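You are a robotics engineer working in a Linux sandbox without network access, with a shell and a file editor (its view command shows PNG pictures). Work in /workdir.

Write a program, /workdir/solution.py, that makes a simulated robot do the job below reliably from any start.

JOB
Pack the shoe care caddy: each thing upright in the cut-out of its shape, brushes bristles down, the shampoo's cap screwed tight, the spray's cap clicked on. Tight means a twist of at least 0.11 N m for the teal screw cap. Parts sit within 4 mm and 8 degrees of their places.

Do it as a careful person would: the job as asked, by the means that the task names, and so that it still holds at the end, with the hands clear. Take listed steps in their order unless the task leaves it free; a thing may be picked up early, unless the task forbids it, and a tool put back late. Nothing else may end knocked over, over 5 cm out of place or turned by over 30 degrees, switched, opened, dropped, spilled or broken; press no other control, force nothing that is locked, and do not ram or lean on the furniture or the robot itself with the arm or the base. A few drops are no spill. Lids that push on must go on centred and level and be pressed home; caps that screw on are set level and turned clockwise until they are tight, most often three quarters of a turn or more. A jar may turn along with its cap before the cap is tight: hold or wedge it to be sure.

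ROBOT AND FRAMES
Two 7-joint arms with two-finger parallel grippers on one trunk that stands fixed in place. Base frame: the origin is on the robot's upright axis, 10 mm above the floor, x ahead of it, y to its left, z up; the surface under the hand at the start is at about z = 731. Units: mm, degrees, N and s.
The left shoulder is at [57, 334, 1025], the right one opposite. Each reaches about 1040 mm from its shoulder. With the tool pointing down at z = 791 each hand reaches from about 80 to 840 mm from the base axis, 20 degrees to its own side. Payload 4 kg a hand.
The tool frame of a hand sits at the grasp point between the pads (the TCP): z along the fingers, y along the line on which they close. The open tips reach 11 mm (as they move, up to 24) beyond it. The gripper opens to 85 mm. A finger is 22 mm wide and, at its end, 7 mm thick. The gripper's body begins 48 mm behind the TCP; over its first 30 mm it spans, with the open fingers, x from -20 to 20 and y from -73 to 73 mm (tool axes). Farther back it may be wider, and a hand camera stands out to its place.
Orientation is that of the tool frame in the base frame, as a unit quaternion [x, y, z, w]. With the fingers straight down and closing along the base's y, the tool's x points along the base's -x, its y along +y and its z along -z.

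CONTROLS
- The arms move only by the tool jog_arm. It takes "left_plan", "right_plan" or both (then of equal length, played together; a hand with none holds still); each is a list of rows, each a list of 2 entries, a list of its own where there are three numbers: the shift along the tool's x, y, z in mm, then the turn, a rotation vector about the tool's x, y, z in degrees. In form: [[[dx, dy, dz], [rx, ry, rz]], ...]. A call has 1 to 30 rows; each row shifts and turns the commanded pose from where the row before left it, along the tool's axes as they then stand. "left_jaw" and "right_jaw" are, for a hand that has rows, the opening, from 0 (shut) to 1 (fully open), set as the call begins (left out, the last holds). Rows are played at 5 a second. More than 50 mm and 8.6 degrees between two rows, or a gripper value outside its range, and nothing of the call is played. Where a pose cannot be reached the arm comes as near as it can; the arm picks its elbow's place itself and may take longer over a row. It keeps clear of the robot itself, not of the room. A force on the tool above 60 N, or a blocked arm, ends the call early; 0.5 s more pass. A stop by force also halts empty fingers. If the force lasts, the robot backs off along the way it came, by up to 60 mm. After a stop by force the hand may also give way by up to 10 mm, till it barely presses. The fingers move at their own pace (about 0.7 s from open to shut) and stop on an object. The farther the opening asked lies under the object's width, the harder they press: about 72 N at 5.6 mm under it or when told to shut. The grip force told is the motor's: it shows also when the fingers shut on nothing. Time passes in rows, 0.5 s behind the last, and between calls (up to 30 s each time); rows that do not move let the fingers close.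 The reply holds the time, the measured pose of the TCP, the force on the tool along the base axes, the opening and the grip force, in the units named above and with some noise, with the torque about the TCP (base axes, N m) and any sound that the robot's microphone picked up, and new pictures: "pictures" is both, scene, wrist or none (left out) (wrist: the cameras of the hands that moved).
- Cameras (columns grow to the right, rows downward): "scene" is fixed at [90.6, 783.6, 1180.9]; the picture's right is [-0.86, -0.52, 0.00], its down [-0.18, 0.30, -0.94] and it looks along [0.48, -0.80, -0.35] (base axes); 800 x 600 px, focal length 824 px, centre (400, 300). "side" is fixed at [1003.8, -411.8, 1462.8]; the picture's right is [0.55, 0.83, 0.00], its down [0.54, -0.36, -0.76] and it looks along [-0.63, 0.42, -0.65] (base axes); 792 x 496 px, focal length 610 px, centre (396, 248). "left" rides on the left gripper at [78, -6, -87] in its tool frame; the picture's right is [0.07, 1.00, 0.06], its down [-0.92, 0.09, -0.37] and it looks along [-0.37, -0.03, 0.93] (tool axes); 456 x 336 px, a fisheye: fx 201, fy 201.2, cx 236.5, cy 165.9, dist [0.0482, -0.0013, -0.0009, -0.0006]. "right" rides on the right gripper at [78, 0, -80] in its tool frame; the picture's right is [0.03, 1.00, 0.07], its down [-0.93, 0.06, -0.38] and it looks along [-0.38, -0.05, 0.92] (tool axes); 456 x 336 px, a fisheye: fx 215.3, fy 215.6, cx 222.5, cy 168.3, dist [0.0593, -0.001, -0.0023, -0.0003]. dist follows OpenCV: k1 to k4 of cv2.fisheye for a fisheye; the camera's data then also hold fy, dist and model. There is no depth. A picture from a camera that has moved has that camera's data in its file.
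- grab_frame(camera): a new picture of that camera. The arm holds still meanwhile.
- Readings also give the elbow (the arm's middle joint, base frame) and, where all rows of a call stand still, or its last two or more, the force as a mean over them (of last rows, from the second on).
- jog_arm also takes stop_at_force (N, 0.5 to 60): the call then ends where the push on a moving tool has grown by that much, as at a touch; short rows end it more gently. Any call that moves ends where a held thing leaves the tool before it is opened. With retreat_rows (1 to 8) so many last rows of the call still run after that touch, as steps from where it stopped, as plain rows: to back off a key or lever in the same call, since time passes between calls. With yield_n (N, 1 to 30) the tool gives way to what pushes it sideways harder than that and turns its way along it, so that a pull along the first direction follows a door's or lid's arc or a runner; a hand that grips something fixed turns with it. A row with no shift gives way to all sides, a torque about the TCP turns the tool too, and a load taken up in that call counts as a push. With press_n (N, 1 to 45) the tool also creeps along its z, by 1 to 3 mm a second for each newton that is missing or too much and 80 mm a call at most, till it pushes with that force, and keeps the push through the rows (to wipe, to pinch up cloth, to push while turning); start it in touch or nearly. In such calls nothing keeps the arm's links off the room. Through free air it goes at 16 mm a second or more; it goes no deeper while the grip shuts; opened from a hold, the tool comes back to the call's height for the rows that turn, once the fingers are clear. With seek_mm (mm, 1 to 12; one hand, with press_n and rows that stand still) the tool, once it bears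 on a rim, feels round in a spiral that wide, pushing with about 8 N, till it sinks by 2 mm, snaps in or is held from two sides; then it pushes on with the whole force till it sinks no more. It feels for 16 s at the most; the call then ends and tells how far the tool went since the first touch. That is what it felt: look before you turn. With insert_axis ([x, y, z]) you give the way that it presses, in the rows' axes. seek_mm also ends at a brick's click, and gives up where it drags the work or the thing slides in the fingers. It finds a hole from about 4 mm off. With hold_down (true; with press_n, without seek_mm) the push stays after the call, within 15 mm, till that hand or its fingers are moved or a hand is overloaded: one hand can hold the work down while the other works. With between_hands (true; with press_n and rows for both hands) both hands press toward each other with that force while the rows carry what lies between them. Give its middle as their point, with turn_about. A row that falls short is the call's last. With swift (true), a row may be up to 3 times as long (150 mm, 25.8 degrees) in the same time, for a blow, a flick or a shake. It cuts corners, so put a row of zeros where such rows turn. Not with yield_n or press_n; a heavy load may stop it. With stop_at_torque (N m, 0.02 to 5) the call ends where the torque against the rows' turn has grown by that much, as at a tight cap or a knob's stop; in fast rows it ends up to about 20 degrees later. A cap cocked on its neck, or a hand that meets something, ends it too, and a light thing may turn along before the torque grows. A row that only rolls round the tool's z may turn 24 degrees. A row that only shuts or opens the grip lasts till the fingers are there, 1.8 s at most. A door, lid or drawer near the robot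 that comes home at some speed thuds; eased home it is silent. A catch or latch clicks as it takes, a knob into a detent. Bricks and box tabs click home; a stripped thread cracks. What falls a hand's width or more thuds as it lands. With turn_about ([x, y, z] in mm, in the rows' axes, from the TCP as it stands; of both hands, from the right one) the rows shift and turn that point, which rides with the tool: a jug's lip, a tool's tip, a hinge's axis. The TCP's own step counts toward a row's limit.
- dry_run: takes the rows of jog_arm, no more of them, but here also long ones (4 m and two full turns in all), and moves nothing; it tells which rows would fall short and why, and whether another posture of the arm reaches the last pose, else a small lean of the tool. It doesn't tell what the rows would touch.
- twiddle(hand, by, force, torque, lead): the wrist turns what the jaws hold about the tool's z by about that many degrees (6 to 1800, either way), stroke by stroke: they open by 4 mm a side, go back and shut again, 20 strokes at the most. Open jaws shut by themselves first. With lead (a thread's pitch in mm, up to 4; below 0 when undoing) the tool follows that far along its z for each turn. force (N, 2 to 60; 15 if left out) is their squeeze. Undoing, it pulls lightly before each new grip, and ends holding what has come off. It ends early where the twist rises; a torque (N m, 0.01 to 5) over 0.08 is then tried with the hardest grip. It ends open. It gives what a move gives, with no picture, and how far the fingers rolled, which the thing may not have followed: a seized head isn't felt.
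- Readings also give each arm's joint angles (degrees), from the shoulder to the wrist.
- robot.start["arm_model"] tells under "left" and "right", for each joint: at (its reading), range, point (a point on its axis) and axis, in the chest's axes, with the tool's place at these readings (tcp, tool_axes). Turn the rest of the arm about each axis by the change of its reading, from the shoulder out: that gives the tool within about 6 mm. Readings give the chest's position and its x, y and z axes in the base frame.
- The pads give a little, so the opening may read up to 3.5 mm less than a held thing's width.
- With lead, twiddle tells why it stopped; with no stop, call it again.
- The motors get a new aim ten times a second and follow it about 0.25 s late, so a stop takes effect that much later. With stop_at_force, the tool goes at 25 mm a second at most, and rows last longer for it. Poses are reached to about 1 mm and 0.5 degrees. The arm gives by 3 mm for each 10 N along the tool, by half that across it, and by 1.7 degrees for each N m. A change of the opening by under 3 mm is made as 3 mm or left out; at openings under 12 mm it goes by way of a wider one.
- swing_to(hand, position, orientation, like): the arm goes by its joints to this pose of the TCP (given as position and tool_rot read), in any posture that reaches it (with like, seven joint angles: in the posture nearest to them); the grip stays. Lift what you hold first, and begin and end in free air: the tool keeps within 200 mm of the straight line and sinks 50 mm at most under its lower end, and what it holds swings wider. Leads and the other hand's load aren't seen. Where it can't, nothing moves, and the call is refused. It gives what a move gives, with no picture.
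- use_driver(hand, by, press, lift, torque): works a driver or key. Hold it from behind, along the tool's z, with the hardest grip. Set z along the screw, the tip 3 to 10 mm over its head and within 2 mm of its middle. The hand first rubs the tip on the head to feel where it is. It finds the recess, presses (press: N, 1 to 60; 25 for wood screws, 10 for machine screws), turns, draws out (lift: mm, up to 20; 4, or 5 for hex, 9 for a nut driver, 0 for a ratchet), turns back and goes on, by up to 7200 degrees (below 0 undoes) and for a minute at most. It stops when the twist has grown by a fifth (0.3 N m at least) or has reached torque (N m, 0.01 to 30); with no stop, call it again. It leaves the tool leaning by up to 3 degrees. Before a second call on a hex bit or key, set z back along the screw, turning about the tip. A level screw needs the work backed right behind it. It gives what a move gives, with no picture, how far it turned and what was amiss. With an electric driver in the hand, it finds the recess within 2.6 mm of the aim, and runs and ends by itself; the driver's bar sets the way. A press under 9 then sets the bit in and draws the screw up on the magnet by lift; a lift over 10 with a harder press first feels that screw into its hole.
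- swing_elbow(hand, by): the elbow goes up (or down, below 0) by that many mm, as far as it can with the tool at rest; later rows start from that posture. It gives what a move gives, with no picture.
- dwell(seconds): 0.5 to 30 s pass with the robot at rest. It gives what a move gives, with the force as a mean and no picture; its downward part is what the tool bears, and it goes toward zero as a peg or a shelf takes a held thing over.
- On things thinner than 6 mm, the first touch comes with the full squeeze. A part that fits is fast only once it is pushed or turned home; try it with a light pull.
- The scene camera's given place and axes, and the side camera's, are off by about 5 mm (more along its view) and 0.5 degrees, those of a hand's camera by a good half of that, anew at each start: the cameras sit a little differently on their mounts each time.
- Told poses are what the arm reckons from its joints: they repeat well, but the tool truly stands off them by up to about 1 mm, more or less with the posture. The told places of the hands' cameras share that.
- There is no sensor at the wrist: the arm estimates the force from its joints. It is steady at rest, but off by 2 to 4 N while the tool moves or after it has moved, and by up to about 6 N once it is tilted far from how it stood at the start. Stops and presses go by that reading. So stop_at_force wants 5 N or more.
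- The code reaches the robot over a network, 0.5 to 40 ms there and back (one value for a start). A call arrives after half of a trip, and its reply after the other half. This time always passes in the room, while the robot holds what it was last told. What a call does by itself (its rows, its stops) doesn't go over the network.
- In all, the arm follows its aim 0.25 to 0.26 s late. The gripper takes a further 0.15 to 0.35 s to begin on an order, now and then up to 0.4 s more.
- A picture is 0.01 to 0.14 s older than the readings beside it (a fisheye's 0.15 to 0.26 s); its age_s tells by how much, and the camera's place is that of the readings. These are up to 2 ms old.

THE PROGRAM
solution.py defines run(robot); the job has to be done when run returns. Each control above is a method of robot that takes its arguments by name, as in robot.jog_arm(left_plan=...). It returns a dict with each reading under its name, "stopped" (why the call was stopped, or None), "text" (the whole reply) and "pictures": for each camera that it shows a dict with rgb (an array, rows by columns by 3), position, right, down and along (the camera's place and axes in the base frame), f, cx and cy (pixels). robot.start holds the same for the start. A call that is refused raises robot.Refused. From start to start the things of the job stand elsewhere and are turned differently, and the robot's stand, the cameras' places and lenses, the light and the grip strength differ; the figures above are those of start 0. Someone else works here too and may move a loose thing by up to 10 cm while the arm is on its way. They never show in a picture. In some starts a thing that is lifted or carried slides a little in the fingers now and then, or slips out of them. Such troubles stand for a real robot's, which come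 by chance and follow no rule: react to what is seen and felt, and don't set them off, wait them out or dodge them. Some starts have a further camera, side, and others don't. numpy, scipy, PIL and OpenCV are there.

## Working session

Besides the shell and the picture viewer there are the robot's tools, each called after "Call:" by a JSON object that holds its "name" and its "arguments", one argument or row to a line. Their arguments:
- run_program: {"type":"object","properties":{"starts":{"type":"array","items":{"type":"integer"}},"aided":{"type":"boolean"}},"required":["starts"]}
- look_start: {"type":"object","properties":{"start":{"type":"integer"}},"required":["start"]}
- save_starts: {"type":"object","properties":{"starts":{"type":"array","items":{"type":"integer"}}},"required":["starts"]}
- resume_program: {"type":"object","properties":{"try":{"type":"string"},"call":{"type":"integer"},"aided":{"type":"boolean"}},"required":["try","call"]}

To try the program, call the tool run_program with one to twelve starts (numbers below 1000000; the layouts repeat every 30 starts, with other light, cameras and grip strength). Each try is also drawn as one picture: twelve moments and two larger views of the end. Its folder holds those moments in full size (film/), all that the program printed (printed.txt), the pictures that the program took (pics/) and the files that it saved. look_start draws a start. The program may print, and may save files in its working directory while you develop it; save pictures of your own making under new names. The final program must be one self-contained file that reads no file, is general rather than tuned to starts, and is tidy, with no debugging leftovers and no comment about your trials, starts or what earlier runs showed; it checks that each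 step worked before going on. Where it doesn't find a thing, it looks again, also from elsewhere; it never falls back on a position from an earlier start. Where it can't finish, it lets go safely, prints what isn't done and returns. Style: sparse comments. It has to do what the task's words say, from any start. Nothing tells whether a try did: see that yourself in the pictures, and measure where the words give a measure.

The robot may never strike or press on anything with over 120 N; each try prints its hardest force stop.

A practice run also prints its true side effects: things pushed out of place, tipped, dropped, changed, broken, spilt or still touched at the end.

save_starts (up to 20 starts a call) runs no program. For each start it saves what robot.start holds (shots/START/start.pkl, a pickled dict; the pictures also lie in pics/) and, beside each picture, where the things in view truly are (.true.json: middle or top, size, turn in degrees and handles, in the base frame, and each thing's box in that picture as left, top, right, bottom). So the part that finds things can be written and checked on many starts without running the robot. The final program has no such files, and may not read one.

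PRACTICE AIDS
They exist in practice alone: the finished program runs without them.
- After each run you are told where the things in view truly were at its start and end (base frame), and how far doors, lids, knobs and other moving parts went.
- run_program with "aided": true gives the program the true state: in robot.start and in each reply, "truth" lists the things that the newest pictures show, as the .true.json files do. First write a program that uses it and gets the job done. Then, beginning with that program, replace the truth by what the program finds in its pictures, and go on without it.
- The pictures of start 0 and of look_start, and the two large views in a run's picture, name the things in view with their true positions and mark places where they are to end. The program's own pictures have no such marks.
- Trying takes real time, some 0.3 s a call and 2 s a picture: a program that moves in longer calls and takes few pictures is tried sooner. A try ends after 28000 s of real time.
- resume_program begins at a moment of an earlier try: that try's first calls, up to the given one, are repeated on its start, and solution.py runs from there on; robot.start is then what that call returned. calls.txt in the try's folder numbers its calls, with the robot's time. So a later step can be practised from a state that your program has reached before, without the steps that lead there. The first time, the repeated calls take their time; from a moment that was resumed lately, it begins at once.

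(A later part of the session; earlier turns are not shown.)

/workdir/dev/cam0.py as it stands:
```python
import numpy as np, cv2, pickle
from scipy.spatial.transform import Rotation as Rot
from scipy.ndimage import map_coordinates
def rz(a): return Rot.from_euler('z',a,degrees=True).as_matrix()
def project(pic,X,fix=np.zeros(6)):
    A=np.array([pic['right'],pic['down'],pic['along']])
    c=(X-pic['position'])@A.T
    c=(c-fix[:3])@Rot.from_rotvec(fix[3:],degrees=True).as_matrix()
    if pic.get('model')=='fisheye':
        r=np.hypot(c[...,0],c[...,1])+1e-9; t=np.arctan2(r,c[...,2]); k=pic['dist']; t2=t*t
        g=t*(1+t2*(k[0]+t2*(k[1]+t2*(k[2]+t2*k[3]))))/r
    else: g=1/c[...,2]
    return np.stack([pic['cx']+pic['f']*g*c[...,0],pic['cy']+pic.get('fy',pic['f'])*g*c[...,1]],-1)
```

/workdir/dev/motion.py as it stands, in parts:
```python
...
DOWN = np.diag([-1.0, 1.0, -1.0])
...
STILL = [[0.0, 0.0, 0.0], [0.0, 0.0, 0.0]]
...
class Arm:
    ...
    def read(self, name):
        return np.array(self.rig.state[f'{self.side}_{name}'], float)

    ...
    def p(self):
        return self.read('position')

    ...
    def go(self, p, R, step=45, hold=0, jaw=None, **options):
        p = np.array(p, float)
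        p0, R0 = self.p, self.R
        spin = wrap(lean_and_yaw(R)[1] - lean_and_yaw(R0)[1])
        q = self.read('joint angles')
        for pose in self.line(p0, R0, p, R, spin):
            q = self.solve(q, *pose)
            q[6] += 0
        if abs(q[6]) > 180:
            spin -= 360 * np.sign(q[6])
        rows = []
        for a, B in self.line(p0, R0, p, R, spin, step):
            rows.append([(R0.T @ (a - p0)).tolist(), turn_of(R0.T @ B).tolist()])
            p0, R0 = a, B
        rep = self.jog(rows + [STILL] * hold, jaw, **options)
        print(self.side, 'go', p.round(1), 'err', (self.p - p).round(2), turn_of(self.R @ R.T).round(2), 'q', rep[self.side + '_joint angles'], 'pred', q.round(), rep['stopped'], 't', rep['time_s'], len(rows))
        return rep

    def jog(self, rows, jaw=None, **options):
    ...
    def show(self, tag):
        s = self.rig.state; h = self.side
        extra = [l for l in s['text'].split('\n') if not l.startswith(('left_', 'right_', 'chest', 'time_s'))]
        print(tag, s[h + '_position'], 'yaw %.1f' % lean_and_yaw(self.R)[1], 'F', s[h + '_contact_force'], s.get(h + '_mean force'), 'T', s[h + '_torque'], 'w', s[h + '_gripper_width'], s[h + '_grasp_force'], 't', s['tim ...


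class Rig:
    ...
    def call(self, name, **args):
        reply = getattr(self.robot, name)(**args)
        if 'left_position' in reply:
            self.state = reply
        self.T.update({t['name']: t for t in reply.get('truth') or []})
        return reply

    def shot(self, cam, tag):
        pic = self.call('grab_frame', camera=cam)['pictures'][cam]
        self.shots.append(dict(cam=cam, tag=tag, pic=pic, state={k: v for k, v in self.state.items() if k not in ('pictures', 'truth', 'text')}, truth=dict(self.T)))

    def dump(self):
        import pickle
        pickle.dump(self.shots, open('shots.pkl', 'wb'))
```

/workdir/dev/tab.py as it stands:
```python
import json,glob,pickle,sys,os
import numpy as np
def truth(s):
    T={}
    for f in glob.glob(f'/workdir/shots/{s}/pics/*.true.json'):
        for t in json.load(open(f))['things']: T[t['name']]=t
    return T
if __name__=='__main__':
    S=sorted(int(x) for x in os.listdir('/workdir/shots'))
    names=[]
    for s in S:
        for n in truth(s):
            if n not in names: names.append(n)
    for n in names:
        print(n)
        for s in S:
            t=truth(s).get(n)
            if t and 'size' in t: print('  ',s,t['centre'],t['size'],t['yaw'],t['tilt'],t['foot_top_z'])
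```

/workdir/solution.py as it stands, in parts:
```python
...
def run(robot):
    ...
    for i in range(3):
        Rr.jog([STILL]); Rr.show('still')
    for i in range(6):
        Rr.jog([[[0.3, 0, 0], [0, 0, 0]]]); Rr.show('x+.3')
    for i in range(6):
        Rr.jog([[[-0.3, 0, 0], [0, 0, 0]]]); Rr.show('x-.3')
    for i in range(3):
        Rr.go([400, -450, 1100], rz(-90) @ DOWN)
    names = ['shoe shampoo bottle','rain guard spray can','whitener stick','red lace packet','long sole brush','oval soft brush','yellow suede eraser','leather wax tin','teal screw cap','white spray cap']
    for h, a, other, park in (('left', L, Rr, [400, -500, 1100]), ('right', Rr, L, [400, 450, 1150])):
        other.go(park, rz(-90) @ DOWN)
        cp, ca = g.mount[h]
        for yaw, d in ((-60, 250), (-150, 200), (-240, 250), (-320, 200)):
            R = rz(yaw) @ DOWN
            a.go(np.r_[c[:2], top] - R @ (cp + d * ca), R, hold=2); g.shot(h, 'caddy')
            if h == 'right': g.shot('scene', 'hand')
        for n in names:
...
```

View /workdir/viz/a.png

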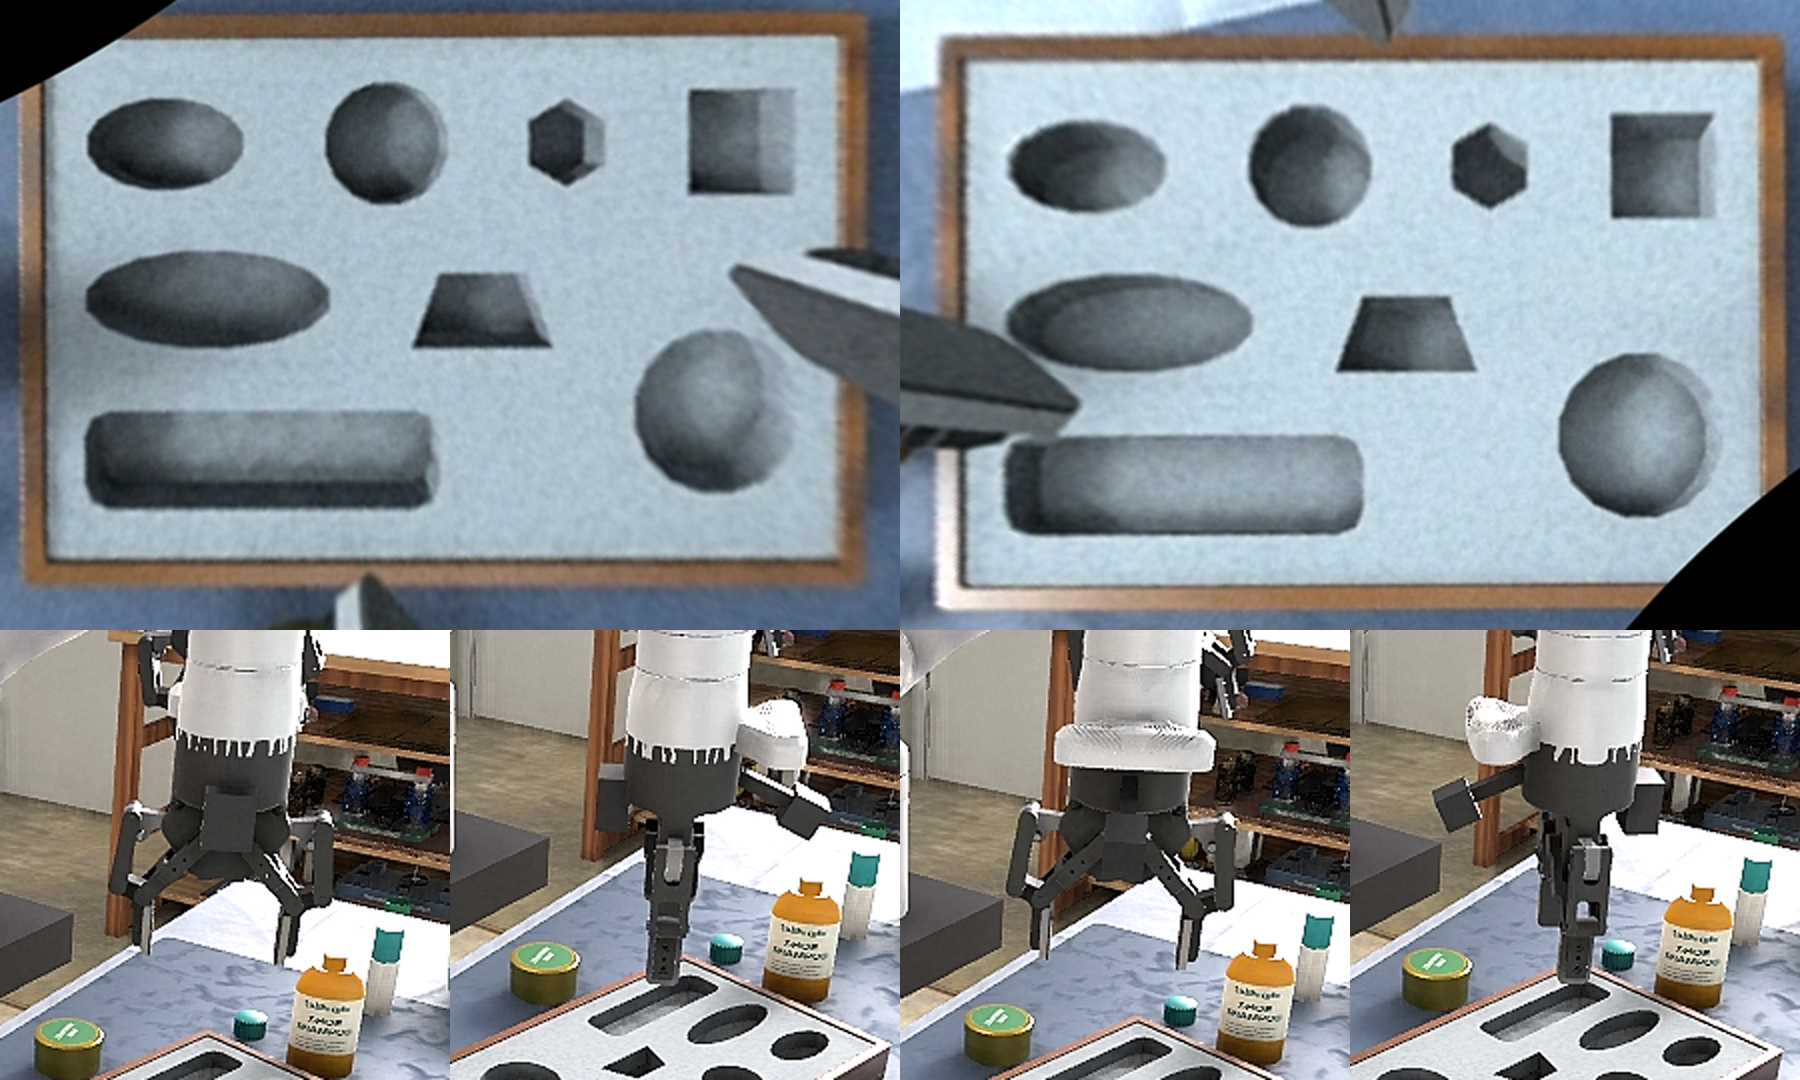

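```bash
cd /workdir; cat > dev/ba0.py <<'E'
import sys; sys.path.insert(0,'dev')
from cam0 import *
from scipy.optimize import least_squares
from scipy.ndimage import gaussian_filter1d
np.set_printoptions(suppress=True,precision=2,linewidth=200)
S=pickle.load(open('runs/005_start20/shots.pkl','rb'))
s=842/780
V=[x for x in S if x['tag']=='caddy']
t=V[0]['truth']['shoe care caddy']
def ell(a,b,n=48):
    th=np.arange(n)*2*np.pi/n; return np.c_[a*np.cos(th),b*np.sin(th)]
def poly(P,k=8):
    P=np.array(P,float);Q=np.roll(P,-1,0);return np.concatenate([p+(q-p)*np.linspace(.15,.85,k)[:,None] for p,q in zip(P,Q)]),np.concatenate([np.tile(q-p,(k,1)) for p,q in zip(P,Q)])
def shapes(p):
    out=[]
    for i,(cx,cy,a,b,c) in enumerate(p.reshape(-1,5)):
        if i in(0,1,4,7): P=ell(a,b);T=np.roll(P,-1,0)-np.roll(P,1,0)
        elif i==2: P,T=poly([[a,-b/2],[a,b/2],[0,b],[-a,b/2],[-a,-b/2],[0,-b]],4)
        elif i in(3,6): P,T=poly([[a,-b],[a,b],[-a,b],[-a,-b]])
        elif i==5: P,T=poly([[a,-b],[c,b],[-c,b],[-a,-b]])
        else: P,T=poly([[a,-b],[a,b],[-a,b],[-a,-b]],20)
        z=c if i>7 else 0
        out.append((np.c_[P+[cx,cy],np.full(len(P),z)],np.c_[T/np.linalg.norm(T,axis=1)[:,None],np.zeros(len(P))],np.full(len(P),i)))
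    return [np.concatenate(x) for x in zip(*out)]
sh0=np.array([[-91.3,53.3,26,15,0],[-17,53.3,20.3,20.3,0],[42.8,53.3,12.6,14.5,0],[100.7,53.3,17.3,17.3,0],[-77,1.5,40.7,16,0],[14.7,-2.5,23.4,12.4,14.5],[-59,-52.3,59.3,16.3,0],[92.7,-36,27.2,27.2,0],[0,0,140,95,3]],float).ravel()
x0=np.r_[t['centre'][:2],t['foot_top_z'][1]-3,t['yaw'],np.zeros(12),sh0,np.zeros(3*len(V)),0,0]
def uv(x,i,d=0):
    P,T,I=shapes(x[16:61]);v=V[i]
    W=(P+d*T)*s@rz(x[3]).T+x[:3]+x[61+3*i:64+3*i]
    return project(v['pic'],W,x[4:10] if v['cam']=='left' else x[10:16])+x[-2:],W,I
x=x0.copy()
for rng in (9,7,5,3,2,2,2):
    M=[]
    for i,v in enumerate(V):
        u,W,I=uv(x,i);u2,W2,_=uv(x,i,.1);tg=u2-u;tg/=np.linalg.norm(tg,axis=1)[:,None];n=np.c_[-tg[:,1],tg[:,0]]
        k=np.arange(-rng-1,rng+1.01,.1);Q=u[:,None]+k[None,:,None]*n[:,None]
        im=cv2.GaussianBlur(v['pic']['rgb'].astype(np.float32),(0,0),.6)
        g=im.mean(2) if len(sys.argv)<2 else 128*((im/128)**2.2).mean(2)
        pr=map_coordinates(g,[Q[...,1],Q[...,0]],order=3);pr2=map_coordinates(im[...,2]-im[...,0],[Q[...,1],Q[...,0]],order=3)
        pr[I==8]=pr2[I==8]
        d=gaussian_filter1d(pr,4,axis=1,order=1)*10;j=d.argmax(1)
        out=np.cross(W2-W,[0,0,1]);far=((W-v['pic']['position'])*out).sum(1)>0
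        ok=(d.max(1)>3)&(j>3)&(j<len(k)-4)&((I<8)|far)&(u[:,1]<225)&(u[:,1]>5)
        M.append((u+k[j][:,None]*n,n,ok))
    def res(x):
        r=[(((uv(x,i)[0]-m)*n).sum(1))[ok]/.3 for i,(m,n,ok) in enumerate(M)]
        return np.r_[np.concatenate(r),(x[4:16])/np.tile([3,3,3,.3,.3,.3],2),(x[16:61]-sh0)/5,(x[56:60]-sh0[40:44])*100,x[61:-2]/.1,x[-2:]/.01]
    o=least_squares(res,x,loss='soft_l1');x=o.x
    print(rng,len(o.fun),np.median(abs(o.fun))*.3)
print(t);print(x[:4]);print(x[4:16].reshape(2,6));print(x[16:61].reshape(-1,5));print(x[61:-2].reshape(-1,3),x[-2:])
pickle.dump(x,open('dev/ba0.pkl','wb'))
E
python3 dev/ba0.py lin; python3 dev/ba0.py
```

```text
9 2398 0.14292622768360866
7 2438 0.10976844076724658
5 2435 0.10239742541982653
3 2433 0.10136572941739833
2 2433 0.10137408719634086
2 2433 0.10143531164112748
2 2433 0.10074154914451428
{'name': 'shoe care caddy', 'centre': [607.0, -27.0, 810.0], 'size': [302.0, 205.0, 30.0], 'yaw': -100.0, 'tilt': 0, 'foot_top_z': [795.0, 826.0]}
[608.16 -27.46 823.44 -99.53]
[[ 2.13  2.14  0.88  0.09  0.2   0.1 ]
 [ 1.12  5.11  1.52 -0.15 -0.26 -0.4 ]]
[[-92.12  52.17  26.46  15.68   0.  ]
 [-17.95  52.15  20.73  20.84   0.  ]
 [ 42.07  52.15  12.89  14.97   0.  ]
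 [100.13  52.17  17.74  17.86   0.  ]
 [-78.08   0.04  41.29  16.72   0.  ]
 [ 14.    -3.95  24.21  12.89  14.41]
 [-60.19 -54.09  59.49  16.85   0.  ]
 [ 92.06 -38.06  27.53  27.73   0.  ]
 [  0.     0.   140.    95.     1.8 ]]
[[-0.29  0.05 -0.14]
 [ 0.   -0.02 -0.01]
 [-0.    0.01 -0.01]
 [-0.02  1.39  0.37]
 [ 0.21  0.04  0.24]
 [-0.11 -0.03 -0.38]
 [ 0.04 -0.12 -0.16]
 [ 0.07 -0.12  0.21]] [-0. -0.]
9 2397 0.16203459613931595
7 2438 0.15164868908508453
5 2437 0.12775272329026072
3 2434 0.12160410886893921
2 2433 0.11370597945063547
2 2432 0.10696206845595432
2 2432 0.10496273828266518
{'name': 'shoe care caddy', 'centre': [607.0, -27.0, 810.0], 'size': [302.0, 205.0, 30.0], 'yaw': -100.0, 'tilt': 0, 'foot_top_z': [795.0, 826.0]}
[608.15 -27.5  822.72 -99.46]
[[ 1.56  1.84  0.59  0.09  0.23  0.04]
 [ 1.1   4.52  1.94 -0.23 -0.25 -0.47]]
[[-92.05  52.24  26.12  15.29   0.  ]
 [-17.91  52.26  20.45  20.42   0.  ]
 [ 42.16  52.27  12.5   14.49  -0.  ]
 [ 98.85  52.26  16.04  17.52   0.  ]
 [-78.12   0.1   40.95  16.36   0.  ]
 [ 14.1   -3.91  23.68  12.51  14.25]
 [-60.29 -54.05  59.15  16.59   0.  ]
 [ 92.28 -38.01  27.38  27.44  -0.  ]
 [  0.     0.   140.    95.     2.01]]
[[-0.24  0.08 -0.17]
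 [-0.01 -0.04 -0.01]
 [ 0.01  0.02 -0.01]
 [-0.02  0.83  0.97]
 [ 0.18  0.01  0.31]
 [-0.05 -0.02 -0.24]
 [ 0.03 -0.08 -0.19]
 [ 0.05 -0.1   0.17]] [ 0. -0.]
```

```bash
cd /workdir
python3 - <<'E'
import sys; sys.path.insert(0,'dev')
from tab import truth
from cam0 import *
C=dict(bottle=(-92,52),can=(-18,52),stick=(42,52),packet=(100,52),oval=(-78,0),eraser=(14,-4),sole=(-60,-54),tin=(92,-38))
st=pickle.load(open('shots/0/start.pkl','rb'))
m=st['arm_model']['left'];P=np.array(m['point']);print(np.linalg.norm(P[3]-P[1]),np.linalg.norm(P[5]-P[3]),np.linalg.norm(P[5]-m['tcp']))
names=list(truth(0))[1:11]
for k in range(30):
    T=truth(k);t=T['shoe care caddy'];s=t['size'][0]/280
    o=[]
    for n,c in C.items():
        X=rz(t['yaw'])@np.r_[c,0]*s+t['centre']; X[2]=t['foot_top_z'][0]+310+(110 if n in('bottle','can') else 55)
        d=[np.linalg.norm(X-[60,y,1025]) for y in(330,-330)]
        o.append('%s %d/%d'%(n[:3],*d))
    far=[]
    for n in names:
        X=np.array(T[n]['centre']);X[2]=T[n]['foot_top_z'][1]+315
        d=min(np.linalg.norm(X-[60,y,1025]) for y in(330,-330))
        if d>700: far.append((n.split()[1],round(d)))
    print(k,int(t['yaw']),' '.join(o),far)
E
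```

```text
420.76968759643324 314.39607185841237 309.50116316421173
0 -77 bot 576/700 can 622/668 sti 654/639 pac 697/624 ova 532/637 era 594/594 sol 504/580 tin 634/537 []
1 31 bot 558/540 can 585/607 sti 609/659 pac 639/712 ova 604/547 era 642/632 sol 657/566 tin 704/705 []
2 -96 bot 689/652 can 724/617 sti 750/588 pac 784/569 ova 647/598 era 691/550 sol 612/546 tin 713/490 []
3 -87 bot 721/788 can 755/755 sti 777/723 pac 811/706 ova 670/726 era 714/680 sol 631/669 tin 735/621 []
4 101 bot 731/660 can 683/677 sti 642/691 pac 611/714 ova 752/705 era 701/732 sol 781/758 tin 688/788 []
5 -85 bot 694/767 can 732/734 sti 757/701 pac 795/685 ova 642/702 era 692/656 sol 604/643 tin 719/596 [('guard', 716), ('stick', 701)]
6 11 bot 496/587 can 551/650 sti 588/693 pac 638/746 ova 529/560 era 600/642 sol 582/553 tin 683/703 []
7 97 bot 683/616 can 638/641 sti 601/661 pac 572/689 ova 706/661 era 658/696 sol 736/714 tin 650/757 []
8 -97 bot 771/776 can 795/742 sti 815/713 pac 840/693 ova 727/725 era 757/678 sol 686/675 tin 765/618 [('stick', 757), ('lace', 704)]
9 82 bot 834/548 can 784/568 sti 737/578 pac 704/607 ova 856/589 era 802/620 sol 890/648 tin 791/685 [('spray', 701)]
10 -89 bot 658/670 can 696/637 sti 725/608 pac 762/592 ova 615/613 era 666/568 sol 583/559 tin 694/510 [('screw', 716)]
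11 -71 bot 675/785 can 720/768 sti 754/753 pac 795/748 ova 638/727 era 697/703 sol 611/672 tin 733/662 []
12 -88 bot 795/749 can 837/727 sti 866/703 pac 906/696 ova 748/683 era 803/651 sol 714/624 tin 833/604 [('stick', 785), ('lace', 727)]
13 -86 bot 620/694 can 656/660 sti 684/631 pac 719/613 ova 579/640 era 627/594 sol 547/589 tin 653/535 []
14 -76 bot 632/664 can 685/642 sti 722/621 pac 769/616 ova 595/599 era 664/569 sol 574/541 tin 712/525 []
15 -73 bot 675/742 can 726/724 sti 761/705 pac 807/702 ova 634/676 era 701/651 sol 609/617 tin 745/609 [('suede', 713)]
16 -103 bot 775/809 can 789/765 sti 800/727 pac 819/699 ova 723/757 era 741/698 sol 676/708 tin 737/629 [('soft', 740), ('spray', 753)]
17 178 bot 821/790 can 753/722 sti 690/658 pac 639/607 ova 778/792 era 689/712 sol 741/804 tin 602/667 [('guard', 706), ('stick', 708)]
18 104 bot 660/538 can 598/558 sti 536/568 pac 492/597 ova 666/579 era 596/610 sol 688/637 tin 567/674 []
19 22 bot 631/477 can 659/547 sti 680/597 pac 711/653 ova 676/480 era 715/569 sol 731/503 tin 780/647 []
20 -100 bot 701/756 can 723/707 sti 735/658 pac 763/627 ova 639/694 era 669/627 sol 591/641 tin 676/550 []
21 95 bot 787/631 can 735/648 sti 688/659 pac 654/684 ova 807/675 era 751/703 sol 838/733 tin 737/764 [('stick', 708)]
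22 -82 bot 768/669 can 816/659 sti 854/652 pac 895/654 ova 740/616 era 801/601 sol 719/564 tin 840/570 [('soft', 723), ('screw', 788)]
23 -88 bot 722/779 can 754/747 sti 778/720 pac 810/703 ova 676/722 era 717/679 sol 638/668 tin 736/621 [('stick', 746)]
24 -83 bot 587/681 can 627/646 sti 657/616 pac 695/598 ova 545/624 era 598/577 sol 515/571 tin 630/518 []
25 69 bot 702/509 can 674/556 sti 651/591 pac 639/634 ova 737/550 era 710/610 sol 779/602 tin 725/686 []
26 -80 bot 646/744 can 688/714 sti 717/684 pac 758/670 ova 597/680 era 654/637 sol 564/621 tin 688/580 []
27 -82 bot 651/648 can 702/622 sti 736/595 pac 782/587 ova 608/581 era 676/545 sol 584/523 tin 721/495 []
28 -88 bot 595/680 can 633/639 sti 658/599 pac 696/576 ova 544/619 era 596/562 sol 509/564 tin 625/494 []
29 89 bot 711/660 can 676/694 sti 647/721 pac 628/754 ova 742/706 era 707/751 sol 780/760 tin 713/819 [('shampoo', 746)]
```

```bash
cd /workdir; sed -i 's/if abs(q\[6\]) > 180:/if abs(q[6]) > 178:/' dev/motion.py; cat dev/motion.py > solution.py; cat >> solution.py <<'E'
def tip(w):
    return np.sqrt(57.15**2 - (37.6 - (85 - w) / 2)**2) - 32

def run(robot):
    g = Rig(robot); L, Rr = g.arms['left'], g.arms['right']
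    T = g.T; s = 1.028
    cad = T['shoe care caddy']; z0 = cad['foot_top_z'][0]; cy = cad['yaw']
    def slot(x, y): return np.r_[cad['centre'][:2], 0] + rz(cy) @ [x * s, y * s, 0]
    def tt(n):
        g.shot('scene', n); print('TRUE', T[n], T['shoe care caddy'])
    def pick(a, n, yaw, w, depth, sq=2.0):
        t = T[n]; R = rz(yaw) @ DOWN
        p = np.r_[t['centre'][:2], t['foot_top_z'][1] - depth + tip(w)]
        a.go(np.r_[p[:2], z0 + 220], R, jaw=w + 20)
        a.go(p, R); a.show('at')
        a.jog([STILL] * 4, jaw=w - sq); a.show('grip')
        a.go(np.r_[p[:2], z0 + 260], R, hold=2); a.show('lifted'); g.shot(a.side, 'held')
        return p[2] - t['foot_top_z'][0]
    def put(a, n, xy, yaw, h, w):
        R = rz(yaw) @ DOWN
        a.go(xy + [0, 0, z0 + 260], R)
        a.go(xy + [0, 0, z0 + 26 * s + h + 6], R, hold=3); a.show('above'); g.shot(a.side, 'above')
        a.go(xy + [0, 0, z0 + h - 2], R, step=3, stop_at_force=6); a.show('down')
        if a.p[2] - h - z0 > 20:
            a.jog([STILL] * 3, press_n=10, seek_mm=4); a.show('seek')
        a.jog([STILL] * 3); a.show('rest'); print('foot', a.p[2] - h - z0)
        g.shot(a.side, 'in')
        a.jog([STILL] * 3, jaw=w + 12); a.show('open')
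        a.go(xy + [0, 0, z0 + 200], R); tt(n)
    Rr.go([400, -450, 1100], rz(-90) @ DOWN)
    n = 'leather wax tin'; h = pick(L, n, -90, 53.8 * s, 9); put(L, n, slot(92, -38), -90, h, 53.8 * s)
    n = 'oval soft brush'; h = pick(L, n, 126 - 180, 31.4 * s, 12); put(L, n, slot(-78, 0), cy, h, 31.4 * s)
    n = 'shoe shampoo bottle'; h = pick(L, n, 164, 29.5 * s, 48); put(L, n, slot(-92, 52), cy, h, 29.5 * s)
    b = T[n]; xy = np.r_[b['centre'][:2], 0]; top = b['foot_top_z'][1]
    n = 'teal screw cap'; h = pick(L, n, -90, 26 * s, 14)
    a = L; R = rz(-70) @ DOWN
    a.go(xy + [0, 0, z0 + 260], R)
    a.go(xy + [0, 0, top + h + 5], R, hold=3); a.show('above'); g.shot(a.side, 'above')
    a.go(xy + [0, 0, top + h - 18], R, step=2, stop_at_force=5); a.show('down'); print('cap foot under top', top + h - a.p[2])
    a.jog([STILL] * 3); a.show('rest'); tt(n)
    for i in range(10):
        r = a.jog([[[0, 0, 0], [0, 0, 5]]] * 6 + [STILL] * 2, press_n=4, stop_at_torque=0.15); a.show('turn')
        if r['stopped']: break
    tt(n); g.shot(a.side, 'turned')
    g.call('twiddle', hand='left', by=400, force=20, torque=0.2, lead=3); a.show('twiddle'); tt(n)
    a.jog([STILL] * 3, jaw=45)
    a.go(xy + [0, 0, z0 + 260], a.R); tt(n)
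    L.go([400, 450, 1100], rz(-90) @ DOWN)
    a = Rr
    n = 'red lace packet'; h = pick(a, n, -170, 34 * s, 25); put(a, n, slot(100, 52), cy, h, 34 * s)
    n = 'rain guard spray can'; h = pick(a, n, -90, 40 * s, 50); put(a, n, slot(-18, 52), cy, h, 40 * s)
    b = T[n]; xy = np.r_[b['centre'][:2], 0]; top = b['foot_top_z'][1]
    n = 'white spray cap'; h = pick(a, n, -90, 40.8 * s, 20)
    R = rz(cy) @ DOWN
    a.go(xy + [0, 0, z0 + 260], R)
    a.go(xy + [0, 0, top + h + 5], R, hold=3); a.show('above'); g.shot(a.side, 'above')
    a.go(xy + [0, 0, top + h - 30], R, step=2, stop_at_force=5); a.show('down'); print('cap foot under top', top + h - a.p[2]); tt(n)
    for f in (10, 20, 30, 40):
        a.jog([STILL] * 5, press_n=f); a.show('press %d' % f); print('cap foot under top', top + h - a.p[2]); tt(n)
    g.shot(a.side, 'pressed')
    a.jog([STILL] * 3, jaw=60)
    a.go(xy + [0, 0, z0 + 260], a.R); tt(n); g.shot(a.side, 'end')
    g.dump()
E
python3 - <<'E'
s=open('/workdir/solution.py').read()
s=s.replace("        print(self.side, 'go'","        0 and print(self.side, 'go'").replace("'chest', 'time_s'","'chest', 'time_s', 'left joints', 'right joints'")
open('/workdir/solution.py','w').write(s)
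E
```

```text
(no output)
```

Call:
{"name": "run_program", "arguments": {
  "starts": [0],
  "aided": true
}}

```text
start 0: the program ran to its end; ended at 227 s after 160 calls; force stops 0; side effects: kit wax was dropped, not set down; picture: runs/006_start0/film.png
truly, at the start (base frame, mm): shoe care caddy middle [548.0, 15.0, 758.0], turned -77.0 degrees; shoe shampoo bottle middle [604.0, 334.0, 795.0], turned 164.0 degrees; rain guard spray can middle [606.0, -195.0, 802.0], turned -10.0 degrees; whitener stick middle [448.0, 346.0, 783.0], turned -28.0 degrees; red lace packet middle [356.0, -144.0, 772.0], turned -170.0 degrees; long sole brush middle [389.0, -318.0, 762.0], turned -51.0 degrees; oval soft brush middle [656.0, 186.0, 762.0], turned 126.0 degrees; yellow suede eraser middle [501.0, 212.0, 761.0], turned -91.0 degrees; leather wax tin middle [393.0, 176.0, 759.0], turned -158.0 degrees; teal screw cap middle [416.0, -35.0, 752.0], turned -123.0 degrees; white spray cap middle [523.0, -177.0, 759.0], turned 163.0 degrees; care kit work board middle [507.0, -3.0, 737.0], turned -91.0 degrees; dish soap flip lid middle [790.0, 465.0, 1021.0], turned to 88.0 degrees (shut 0.0, open 150.0)
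truly, at the end (base frame, mm): shoe care caddy middle [548.0, 15.0, 758.0], turned -77.0 degrees; shoe shampoo bottle middle [604.0, 334.0, 795.0], turned 164.0 degrees; rain guard spray can middle [597.0, 45.0, 815.0], turned 4.0 degrees; whitener stick middle [448.0, 346.0, 783.0], turned -28.0 degrees; red lace packet middle [356.0, -144.0, 772.0], turned -170.0 degrees; long sole brush middle [389.0, -318.0, 762.0], turned -51.0 degrees; oval soft brush middle [656.0, 186.0, 762.0], turned 126.0 degrees; yellow suede eraser middle [501.0, 212.0, 761.0], turned -91.0 degrees; leather wax tin middle [393.0, 177.0, 759.0], turned -145.0 degrees; teal screw cap middle [416.0, -35.0, 752.0], turned -123.0 degrees; white spray cap middle [597.0, 45.0, 865.0], turned 178.0 degrees; care kit work board middle [507.0, -3.0, 737.0], turned -91.0 degrees; white left trainer tongue middle [875.0, -63.0, 876.0], turned to 45.9 degrees (shut 0.0, open 150.0); white left trainer middle [906.0, -68.0, 813.0], turned -176.0 degrees
truly, parts that move: dish soap flip lid turns from 0 (shut) to 150 (open) degrees: 88 at the start, 88 to 88 on the way, 88 at the end; white left trainer tongue turns from 0 (shut) to 150 (open) degrees: 45.9 at the start, 45.9 to 45.9 on the way, 45.9 at the end
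0, 881.0]} {'name': 'shoe care caddy', 'centre': [548.0, 15.0, 758.0], 'size': [288.0, 195.0, 29.0], 'yaw': -77.0, 'tilt': 0, 'foot_top_z': [743.0, 772.0]}
press 10 [596.8, 45.3, 882.0] yaw -76.9 F [-3.0, 0.3, 8.8] [-2.98, 0.42, 7.07] T [-0.19, -0.29, 0.14] w 41.4 9.5 t 217.9 None []
cap foot under top 25.843769295700326
TRUE {'name': 'white spray cap', 'centre': [597.0, 45.0, 865.0], 'size': [42.0, 42.0, 31.0], 'yaw': 177.0, 'tilt': 0, 'foot_top_z': [849.0, 880.0]} {'name': 'shoe care caddy', 'centre': [548.0, 15.0, 758.0], 'size': [288.0, 195.0, 29.0], 'yaw': -77.0, 'tilt': 0, 'foot_top_z': [743.0, 772.0]}
press 20 [597.0, 46.0, 868.0] yaw -77.0 F [-2.6, 0.4, 10.6] [-2.78, 0.04, 10.66] T [-0.19, -0.16, 0.08] w 41.4 8.6 t 219.4 None []
cap foot under top 39.843769295700326
TRUE {'name': 'white spray cap', 'centre': [597.0, 45.0, 865.0], 'size': [42.0, 42.0, 31.0], 'yaw': 178.0, 'tilt': 0, 'foot_top_z': [849.0, 880.0]} {'name': 'shoe care caddy', 'centre': [548.0, 15.0, 758.0], 'size': [288.0, 195.0, 29.0], 'yaw': -77.0, 'tilt': 0, 'foot_top_z': [743.0, 772.0]}
press 30 [596.7, 45.9, 848.3] yaw -76.9 F [-3.4, 1.0, 5.4] [-2.95, 0.01, 10.44] T [-0.18, -0.4, 0.22] w 41.0 7.3 t 221.0 stopped in row 5 (right hand): the held thing left the tool; the commanded pose is now the measured one ['stopped in row 5 (right hand): the held thing left the tool; the commanded pose is now the measured one']
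cap foot under top 59.54376929570037
TRUE {'name': 'white spray cap', 'centre': [597.0, 45.0, 865.0], 'size': [42.0, 42.0, 31.0], 'yaw': 179.0, 'tilt': 0, 'foot_top_z': [849.0, 880.0]} {'name': 'shoe care caddy', 'centre': [548.0, 15.0, 758.0], 'size': [288.0, 195.0, 29.0], 'yaw': -77.0, 'tilt': 0, 'foot_top_z': [743.0, 772.0]}
press 40 [597.5, 47.5, 847.6] yaw -77.0 F [-12.7, -5.9, 36.2] [-9.47, -3.86, 25.84] T [-0.25, -0.03, 0.15] w 42.2 12.7 t 222.5 None []
cap foot under top 60.243769295700304
TRUE {'name': 'white spray cap', 'centre': [598.0, 47.0, 865.0], 'size': [42.0, 42.0, 31.0], 'yaw': 179.0, 'tilt': 1, 'foot_top_z': [849.0, 881.0]} {'name': 'shoe care caddy', 'centre': [548.0, 15.0, 758.0], 'size': [288.0, 195.0, 29.0], 'yaw': -77.0, 'tilt': 0, 'foot_top_z': [743.0, 772.0]}
TRUE {'name': 'white spray cap', 'centre': [597.0, 45.0, 865.0], 'size': [42.0, 42.0, 31.0], 'yaw': 178.0, 'tilt': 0, 'foot_top_z': [849.0, 880.0]} {'name': 'shoe care caddy', 'centre': [548.0, 15.0, 758.0], 'size': [288.0, 195.0, 29.0], 'yaw': -77.0, 'tilt': 0, 'foot_top_z': [743.0, 772.0]}
```

```bash
cd /workdir; sed -e "s/{'name': 'shoe care caddy.*//" -e "s/'size[^]]*\], //" runs/006_start0/printed.txt | cut -c1-170 | awk 'NR<=24 || NR>=54' | head -66
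```

```text
at [391.6, 174.7, 786.6] yaw -90.2 F [-1.0, -0.6, 0.9] None T [0.07, -0.07, 0.15] w 75.2 0.0 t 7.8 None []
grip [391.7, 174.7, 786.9] yaw -90.2 F [-0.6, -0.7, 0.8] [-0.61, -0.56, 0.84] T [0.08, 0.02, 0.18] w 55.1 18.8 t 9.6 None []
lifted [393.7, 177.0, 1003.1] yaw -90.2 F [0.7, -2.2, -0.7] [0.09, -2.04, 0.27] T [0.43, 0.25, -0.03] w 62.7 1.1 t 12.3 stopped in row 7 (left hand): the held thing left 
above [390.1, 171.8, 1001.1] yaw -95.6 F [-1.0, -0.7, 0.9] None T [0.18, -0.2, 0.09] w 53.2 0.2 t 15.2 None ['left hand out of reach, approached as far as the arm can: ro
down [285.3, 149.9, 944.1] yaw -132.8 F [-0.7, -1.0, 1.4] None T [0.27, 0.08, 0.0] w 53.2 0.1 t 32.8 None []
seek [295.8, 148.6, 865.1] yaw -132.8 F [0.0, -1.4, 0.5] [-0.09, -1.2, 0.73] T [0.27, -0.03, -0.01] w 53.2 0.1 t 45.3 None []
rest [295.8, 148.6, 865.0] yaw -132.8 F [0.0, -1.2, 0.3] [0.11, -1.28, 0.38] T [0.24, -0.04, -0.01] w 53.2 0.1 t 46.4 None []
foot 78.57467797180448
open [295.8, 148.6, 865.0] yaw -132.8 F [0.2, -1.4, 0.3] [0.15, -1.28, 0.41] T [0.27, -0.01, 0.0] w 67.3 0.0 t 48.1 None []
TRUE {'name': 'leather wax tin', 'centre': [393.0, 177.0, 759.0], 'yaw': -145.0, 'tilt': 0, 'foot_top_z': [743.0, 775.0]} 
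at [288.4, 145.4, 864.9] yaw -137.0 F [1.4, -1.1, 1.4] None T [0.14, 0.26, 0.06] w 52.4 0.0 t 52.9 None ['left hand out of reach, approached as far as the arm can: row 1 
grip [288.4, 145.4, 864.9] yaw -137.0 F [1.3, -1.1, 1.6] [1.36, -1.12, 1.34] T [0.15, 0.24, 0.06] w 30.4 0.1 t 54.9 None []
lifted [285.4, 144.0, 864.8] yaw -137.9 F [0.1, 0.1, 0.9] None T [0.04, 0.01, 0.02] w 30.4 0.0 t 56.3 None ['left hand out of reach, approached as far as the arm can: row
above [289.8, 141.9, 864.3] yaw -136.8 F [-0.5, -1.3, 1.4] None T [0.2, -0.1, -0.03] w 30.4 0.0 t 58.4 None ['left hand out of reach, approached as far as the arm can: ro
down [246.8, 133.6, 852.6] yaw -156.9 F [0.2, 0.2, 1.6] None T [-0.07, 0.11, 0.03] w 30.4 0.1 t 65.6 None []
seek [249.6, 133.8, 835.3] yaw -156.7 F [-0.8, -0.5, 2.1] [-0.7, -0.61, 1.92] T [0.21, -0.03, 0.06] w 30.4 0.1 t 78.1 None ['left hand out of reach, approached as far as 
rest [249.6, 133.8, 835.3] yaw -156.7 F [-0.7, -0.5, 2.0] [-0.75, -0.49, 2.07] T [0.21, -0.02, 0.07] w 30.4 0.1 t 79.4 None []
foot 43.26613620461285
open [249.6, 133.8, 835.3] yaw -156.7 F [-0.9, -0.5, 2.0] [-0.75, -0.49, 2.06] T [0.2, -0.06, 0.06] w 44.5 0.1 t 81.3 None []
TRUE {'name': 'oval soft brush', 'centre': [656.0, 186.0, 762.0], 'yaw': 126.0, 'tilt': 0, 'foot_top_z': [743.0, 780.0]} 
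at [245.1, 133.3, 835.7] yaw -158.9 F [0.2, -1.5, 2.7] None T [0.22, 0.07, 0.04] w 50.5 0.2 t 86.1 None ['left hand out of reach, approached as far as the arm can: row 1 
grip [245.1, 133.3, 835.7] yaw -158.9 F [-0.1, -1.5, 2.6] [-0.04, -1.5, 2.71] T [0.22, 0.04, 0.05] w 28.5 0.0 t 87.8 None []
lifted [243.4, 133.7, 835.4] yaw -159.9 F [-1.1, -1.4, 1.0] None T [0.21, -0.12, 0.04] w 28.5 0.0 t 89.2 None ['left hand out of reach, approached as far as the arm can: 
above [239.0, 133.4, 835.5] yaw -162.3 F [-0.3, -0.7, 0.7] None T [0.1, 0.02, 0.07] w 28.5 0.1 t 92.1 None ['left hand out of reach, approached as far as the arm can: row
lifted [356.2, -143.7, 1003.4] yaw -170.0 F [-1.7, -0.2, -0.8] [-1.78, -0.3, 0.13] T [0.07, -0.3, 0.21] w 33.4 0.1 t 170.2 None []
above [623.5, -71.9, 833.6] yaw -77.1 F [-2.0, -0.5, 2.1] [-1.34, -0.27, 1.56] T [0.1, -0.38, 0.16] w 33.4 0.1 t 175.2 None []
down [623.6, -72.8, 797.3] yaw -76.8 F [0.1, -0.5, 2.9] None T [-0.01, 0.08, 0.23] w 33.4 0.0 t 178.1 None []
rest [623.9, -72.9, 797.9] yaw -76.8 F [0.1, -0.4, 3.0] [0.11, -0.47, 2.93] T [-0.02, 0.07, 0.22] w 33.4 0.1 t 179.2 None []
foot -1.8491410158039798
open [623.9, -72.8, 797.9] yaw -76.8 F [0.1, -0.4, 2.9] [0.11, -0.46, 2.93] T [-0.01, 0.08, 0.23] w 47.5 0.1 t 180.9 None []
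TRUE {'name': 'red lace packet', 'centre': [356.0, -144.0, 772.0], 'yaw': -170.0, 'tilt': 0, 'foot_top_z': [743.0, 801.0]} 
at [606.4, -194.9, 835.6] yaw -90.2 F [-0.8, 0.0, 2.2] None T [0.03, -0.2, 0.25] w 61.6 0.0 t 184.6 None []
grip [606.0, -194.6, 835.4] yaw -89.7 F [-0.5, 1.0, 1.8] [-0.55, 1.02, 1.85] T [-0.04, -0.15, 0.19] w 40.3 4.4 t 186.6 None []
lifted [605.3, -196.0, 1002.8] yaw -90.2 F [-2.6, 0.5, -0.5] [-2.3, 0.14, 0.21] T [-0.02, -0.41, 0.17] w 40.3 3.7 t 188.3 None []
above [595.5, 45.9, 867.4] yaw -77.0 F [-0.8, -0.8, 0.4] [-1.1, -0.18, 0.47] T [0.17, -0.22, 0.08] w 40.3 3.8 t 193.4 None []
down [596.2, 45.8, 846.9] yaw -76.9 F [-2.0, 0.9, -1.9] None T [-0.14, -0.22, 0.14] w 40.3 16.2 t 195.9 stopped in row 10 (right hand): the force on the tool changed by a
rest [596.3, 45.9, 847.0] yaw -76.9 F [-2.6, 0.0, 0.1] [-2.26, 0.55, -1.51] T [0.08, -0.45, 0.18] w 40.3 6.2 t 197.1 stopped in row 3 (right hand): the held thing left th
foot 12.03740453726732
open [596.3, 45.8, 847.1] yaw -76.9 F [-2.8, -0.1, -0.1] [-2.69, -0.07, -0.03] T [0.08, -0.47, 0.18] w 52.8 0.0 t 198.6 None []
TRUE {'name': 'rain guard spray can', 'centre': [596.0, 45.0, 815.0], 'yaw': 2.0, 'tilt': 0, 'foot_top_z': [756.0, 874.0]} 
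at [522.4, -176.8, 776.5] yaw -90.0 F [-1.0, -0.4, 3.2] None T [-0.05, -0.14, 0.11] w 61.9 0.1 t 204.6 None []
grip [521.7, -177.1, 776.6] yaw -90.0 F [-1.4, -0.5, 1.4] [-1.4, -0.43, 1.58] T [0.08, -0.21, 0.07] w 41.0 6.5 t 206.3 None []
lifted [522.2, -177.0, 1003.6] yaw -90.1 F [-1.7, 1.8, 0.7] [-1.25, 1.55, 0.85] T [-0.37, -0.29, 0.21] w 41.0 6.8 t 208.5 None []
above [595.4, 44.6, 912.2] yaw -76.9 F [-0.6, -0.2, 1.0] [-0.52, -0.11, 0.78] T [-0.05, 0.03, 0.09] w 41.4 8.8 t 212.1 None []
down [596.3, 45.0, 882.6] yaw -76.9 F [-2.7, 1.6, 1.9] None T [-0.33, -0.39, 0.17] w 41.4 9.3 t 216.3 stopped in row 18 (right hand): the force on the tool changed by as 
cap foot under top 25.243769295700304
TRUE {'name': 'white spray cap', 'centre': [596.0, 45.0, 865.0], 'yaw': 176.0, 'tilt': 0, 'foot_top_z': [850.0, 881.0]} 
press 10 [596.8, 45.3, 882.0] yaw -76.9 F [-3.0, 0.3, 8.8] [-2.98, 0.42, 7.07] T [-0.19, -0.29, 0.14] w 41.4 9.5 t 217.9 None []
cap foot under top 25.843769295700326
TRUE {'name': 'white spray cap', 'centre': [597.0, 45.0, 865.0], 'yaw': 177.0, 'tilt': 0, 'foot_top_z': [849.0, 880.0]} 
press 20 [597.0, 46.0, 868.0] yaw -77.0 F [-2.6, 0.4, 10.6] [-2.78, 0.04, 10.66] T [-0.19, -0.16, 0.08] w 41.4 8.6 t 219.4 None []
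cap foot under top 39.843769295700326
TRUE {'name': 'white spray cap', 'centre': [597.0, 45.0, 865.0], 'yaw': 178.0, 'tilt': 0, 'foot_top_z': [849.0, 880.0]} 
press 30 [596.7, 45.9, 848.3] yaw -76.9 F [-3.4, 1.0, 5.4] [-2.95, 0.01, 10.44] T [-0.18, -0.4, 0.22] w 41.0 7.3 t 221.0 stopped in row 5 (right hand): the held thing lef
cap foot under top 59.54376929570037
TRUE {'name': 'white spray cap', 'centre': [597.0, 45.0, 865.0], 'yaw': 179.0, 'tilt': 0, 'foot_top_z': [849.0, 880.0]} 
press 40 [597.5, 47.5, 847.6] yaw -77.0 F [-12.7, -5.9, 36.2] [-9.47, -3.86, 25.84] T [-0.25, -0.03, 0.15] w 42.2 12.7 t 222.5 None []
cap foot under top 60.243769295700304
TRUE {'name': 'white spray cap', 'centre': [598.0, 47.0, 865.0], 'yaw': 179.0, 'tilt': 1, 'foot_top_z': [849.0, 881.0]} 
TRUE {'name': 'white spray cap', 'centre': [597.0, 45.0, 865.0], 'yaw': 178.0, 'tilt': 0, 'foot_top_z': [849.0, 880.0]} 
```

```bash
cd /workdir; sed -n '3,4p;52,53p;62,65p' runs/006_start0/printed.txt | cut -c1-600; python3 - <<'E'
import pickle,cv2,numpy as np
S=pickle.load(open('runs/006_start0/shots.pkl','rb'))
for s in S[:5]: print(s['tag'],s['state']['left_joint angles'],s['state']['left_elbow'])
idx=[0]+[i for i,s in enumerate(S) if s['cam']=='right'][3:]
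print([(i,S[i]['tag']) for i in idx])
t=[S[i]['pic']['rgb'][...,::-1] for i in idx[:8]]
cv2.imwrite('viz/a.png',np.vstack([np.hstack(t[:4]),np.hstack(t[4:8])]))
E
```

```text
lifted [393.7, 177.0, 1003.1] yaw -90.2 F [0.7, -2.2, -0.7] [0.09, -2.04, 0.27] T [0.43, 0.25, -0.03] w 62.7 1.1 t 12.3 stopped in row 7 (left hand): the held thing left the tool; the commanded pose is now the measured one ['heard: thud', 'stopped in row 7 (left hand): the held thing left the tool; the commanded pose is now the measured one']
above [390.1, 171.8, 1001.1] yaw -95.6 F [-1.0, -0.7, 0.9] None T [0.18, -0.2, 0.09] w 53.2 0.2 t 15.2 None ['left hand out of reach, approached as far as the arm can: row 1 (row 1: joint 6, 7 at its end (1 is at the shoulder); short by 6.0 mm and 8.0 degrees)']
at [356.1, -144.2, 800.0] yaw -170.0 F [-1.1, 2.0, 3.8] None T [-0.36, -0.16, 0.13] w 55.1 0.1 t 165.1 None []
grip [356.2, -144.2, 800.5] yaw -170.0 F [-1.1, 1.9, 4.0] [-1.06, 1.9, 4.21] T [-0.35, -0.15, 0.13] w 39.9 1.3 t 168.3 stopped in row 4 (right hand): the held thing left the tool; the commanded pose is now the measured one ['stopped in row 4 (right hand): the held thing left the tool; the commanded pose is now the measured one']
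grip [606.0, -194.6, 835.4] yaw -89.7 F [-0.5, 1.0, 1.8] [-0.55, 1.02, 1.85] T [-0.04, -0.15, 0.19] w 40.3 4.4 t 186.6 None []
lifted [605.3, -196.0, 1002.8] yaw -90.2 F [-2.6, 0.5, -0.5] [-2.3, 0.14, 0.21] T [-0.02, -0.41, 0.17] w 40.3 3.7 t 188.3 None []
above [595.5, 45.9, 867.4] yaw -77.0 F [-0.8, -0.8, 0.4] [-1.1, -0.18, 0.47] T [0.17, -0.22, 0.08] w 40.3 3.8 t 193.4 None []
down [596.2, 45.8, 846.9] yaw -76.9 F [-2.0, 0.9, -1.9] None T [-0.14, -0.22, 0.14] w 40.3 16.2 t 195.9 stopped in row 10 (right hand): the force on the tool changed by as much as was asked; the commanded pose now lies on the row's line, as far along as the tool got ["stopped in row 10 (right hand): the force on the tool changed by as much as was asked; the commanded pose now lies on the row's line, as far along as the tool got"]
held [-18.6, 67.2, -119.2, 101.4, 59.8, 111.2, 175.6] [421.1, 466.9, 1193.1]
above [-14.5, 71.8, -124.5, 102.3, 62.3, 117.1, 175.4] [440.9, 445.0, 1160.9]
in [0.6, 87.0, -123.4, 133.5, 70.1, 116.0, 175.4] [479.9, 340.9, 1052.0]
leather wax tin [1.9, 87.5, -124.2, 133.9, 69.8, 117.2, 175.3] [480.0, 331.0, 1047.8]
held [4.3, 87.0, -124.2, 135.0, 69.2, 117.5, 175.3] [480.2, 313.8, 1052.0]
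[(0, 'held'), (23, 'held'), (24, 'above'), (25, 'in'), (27, 'held'), (28, 'above'), (34, 'pressed'), (36, 'end')]
```

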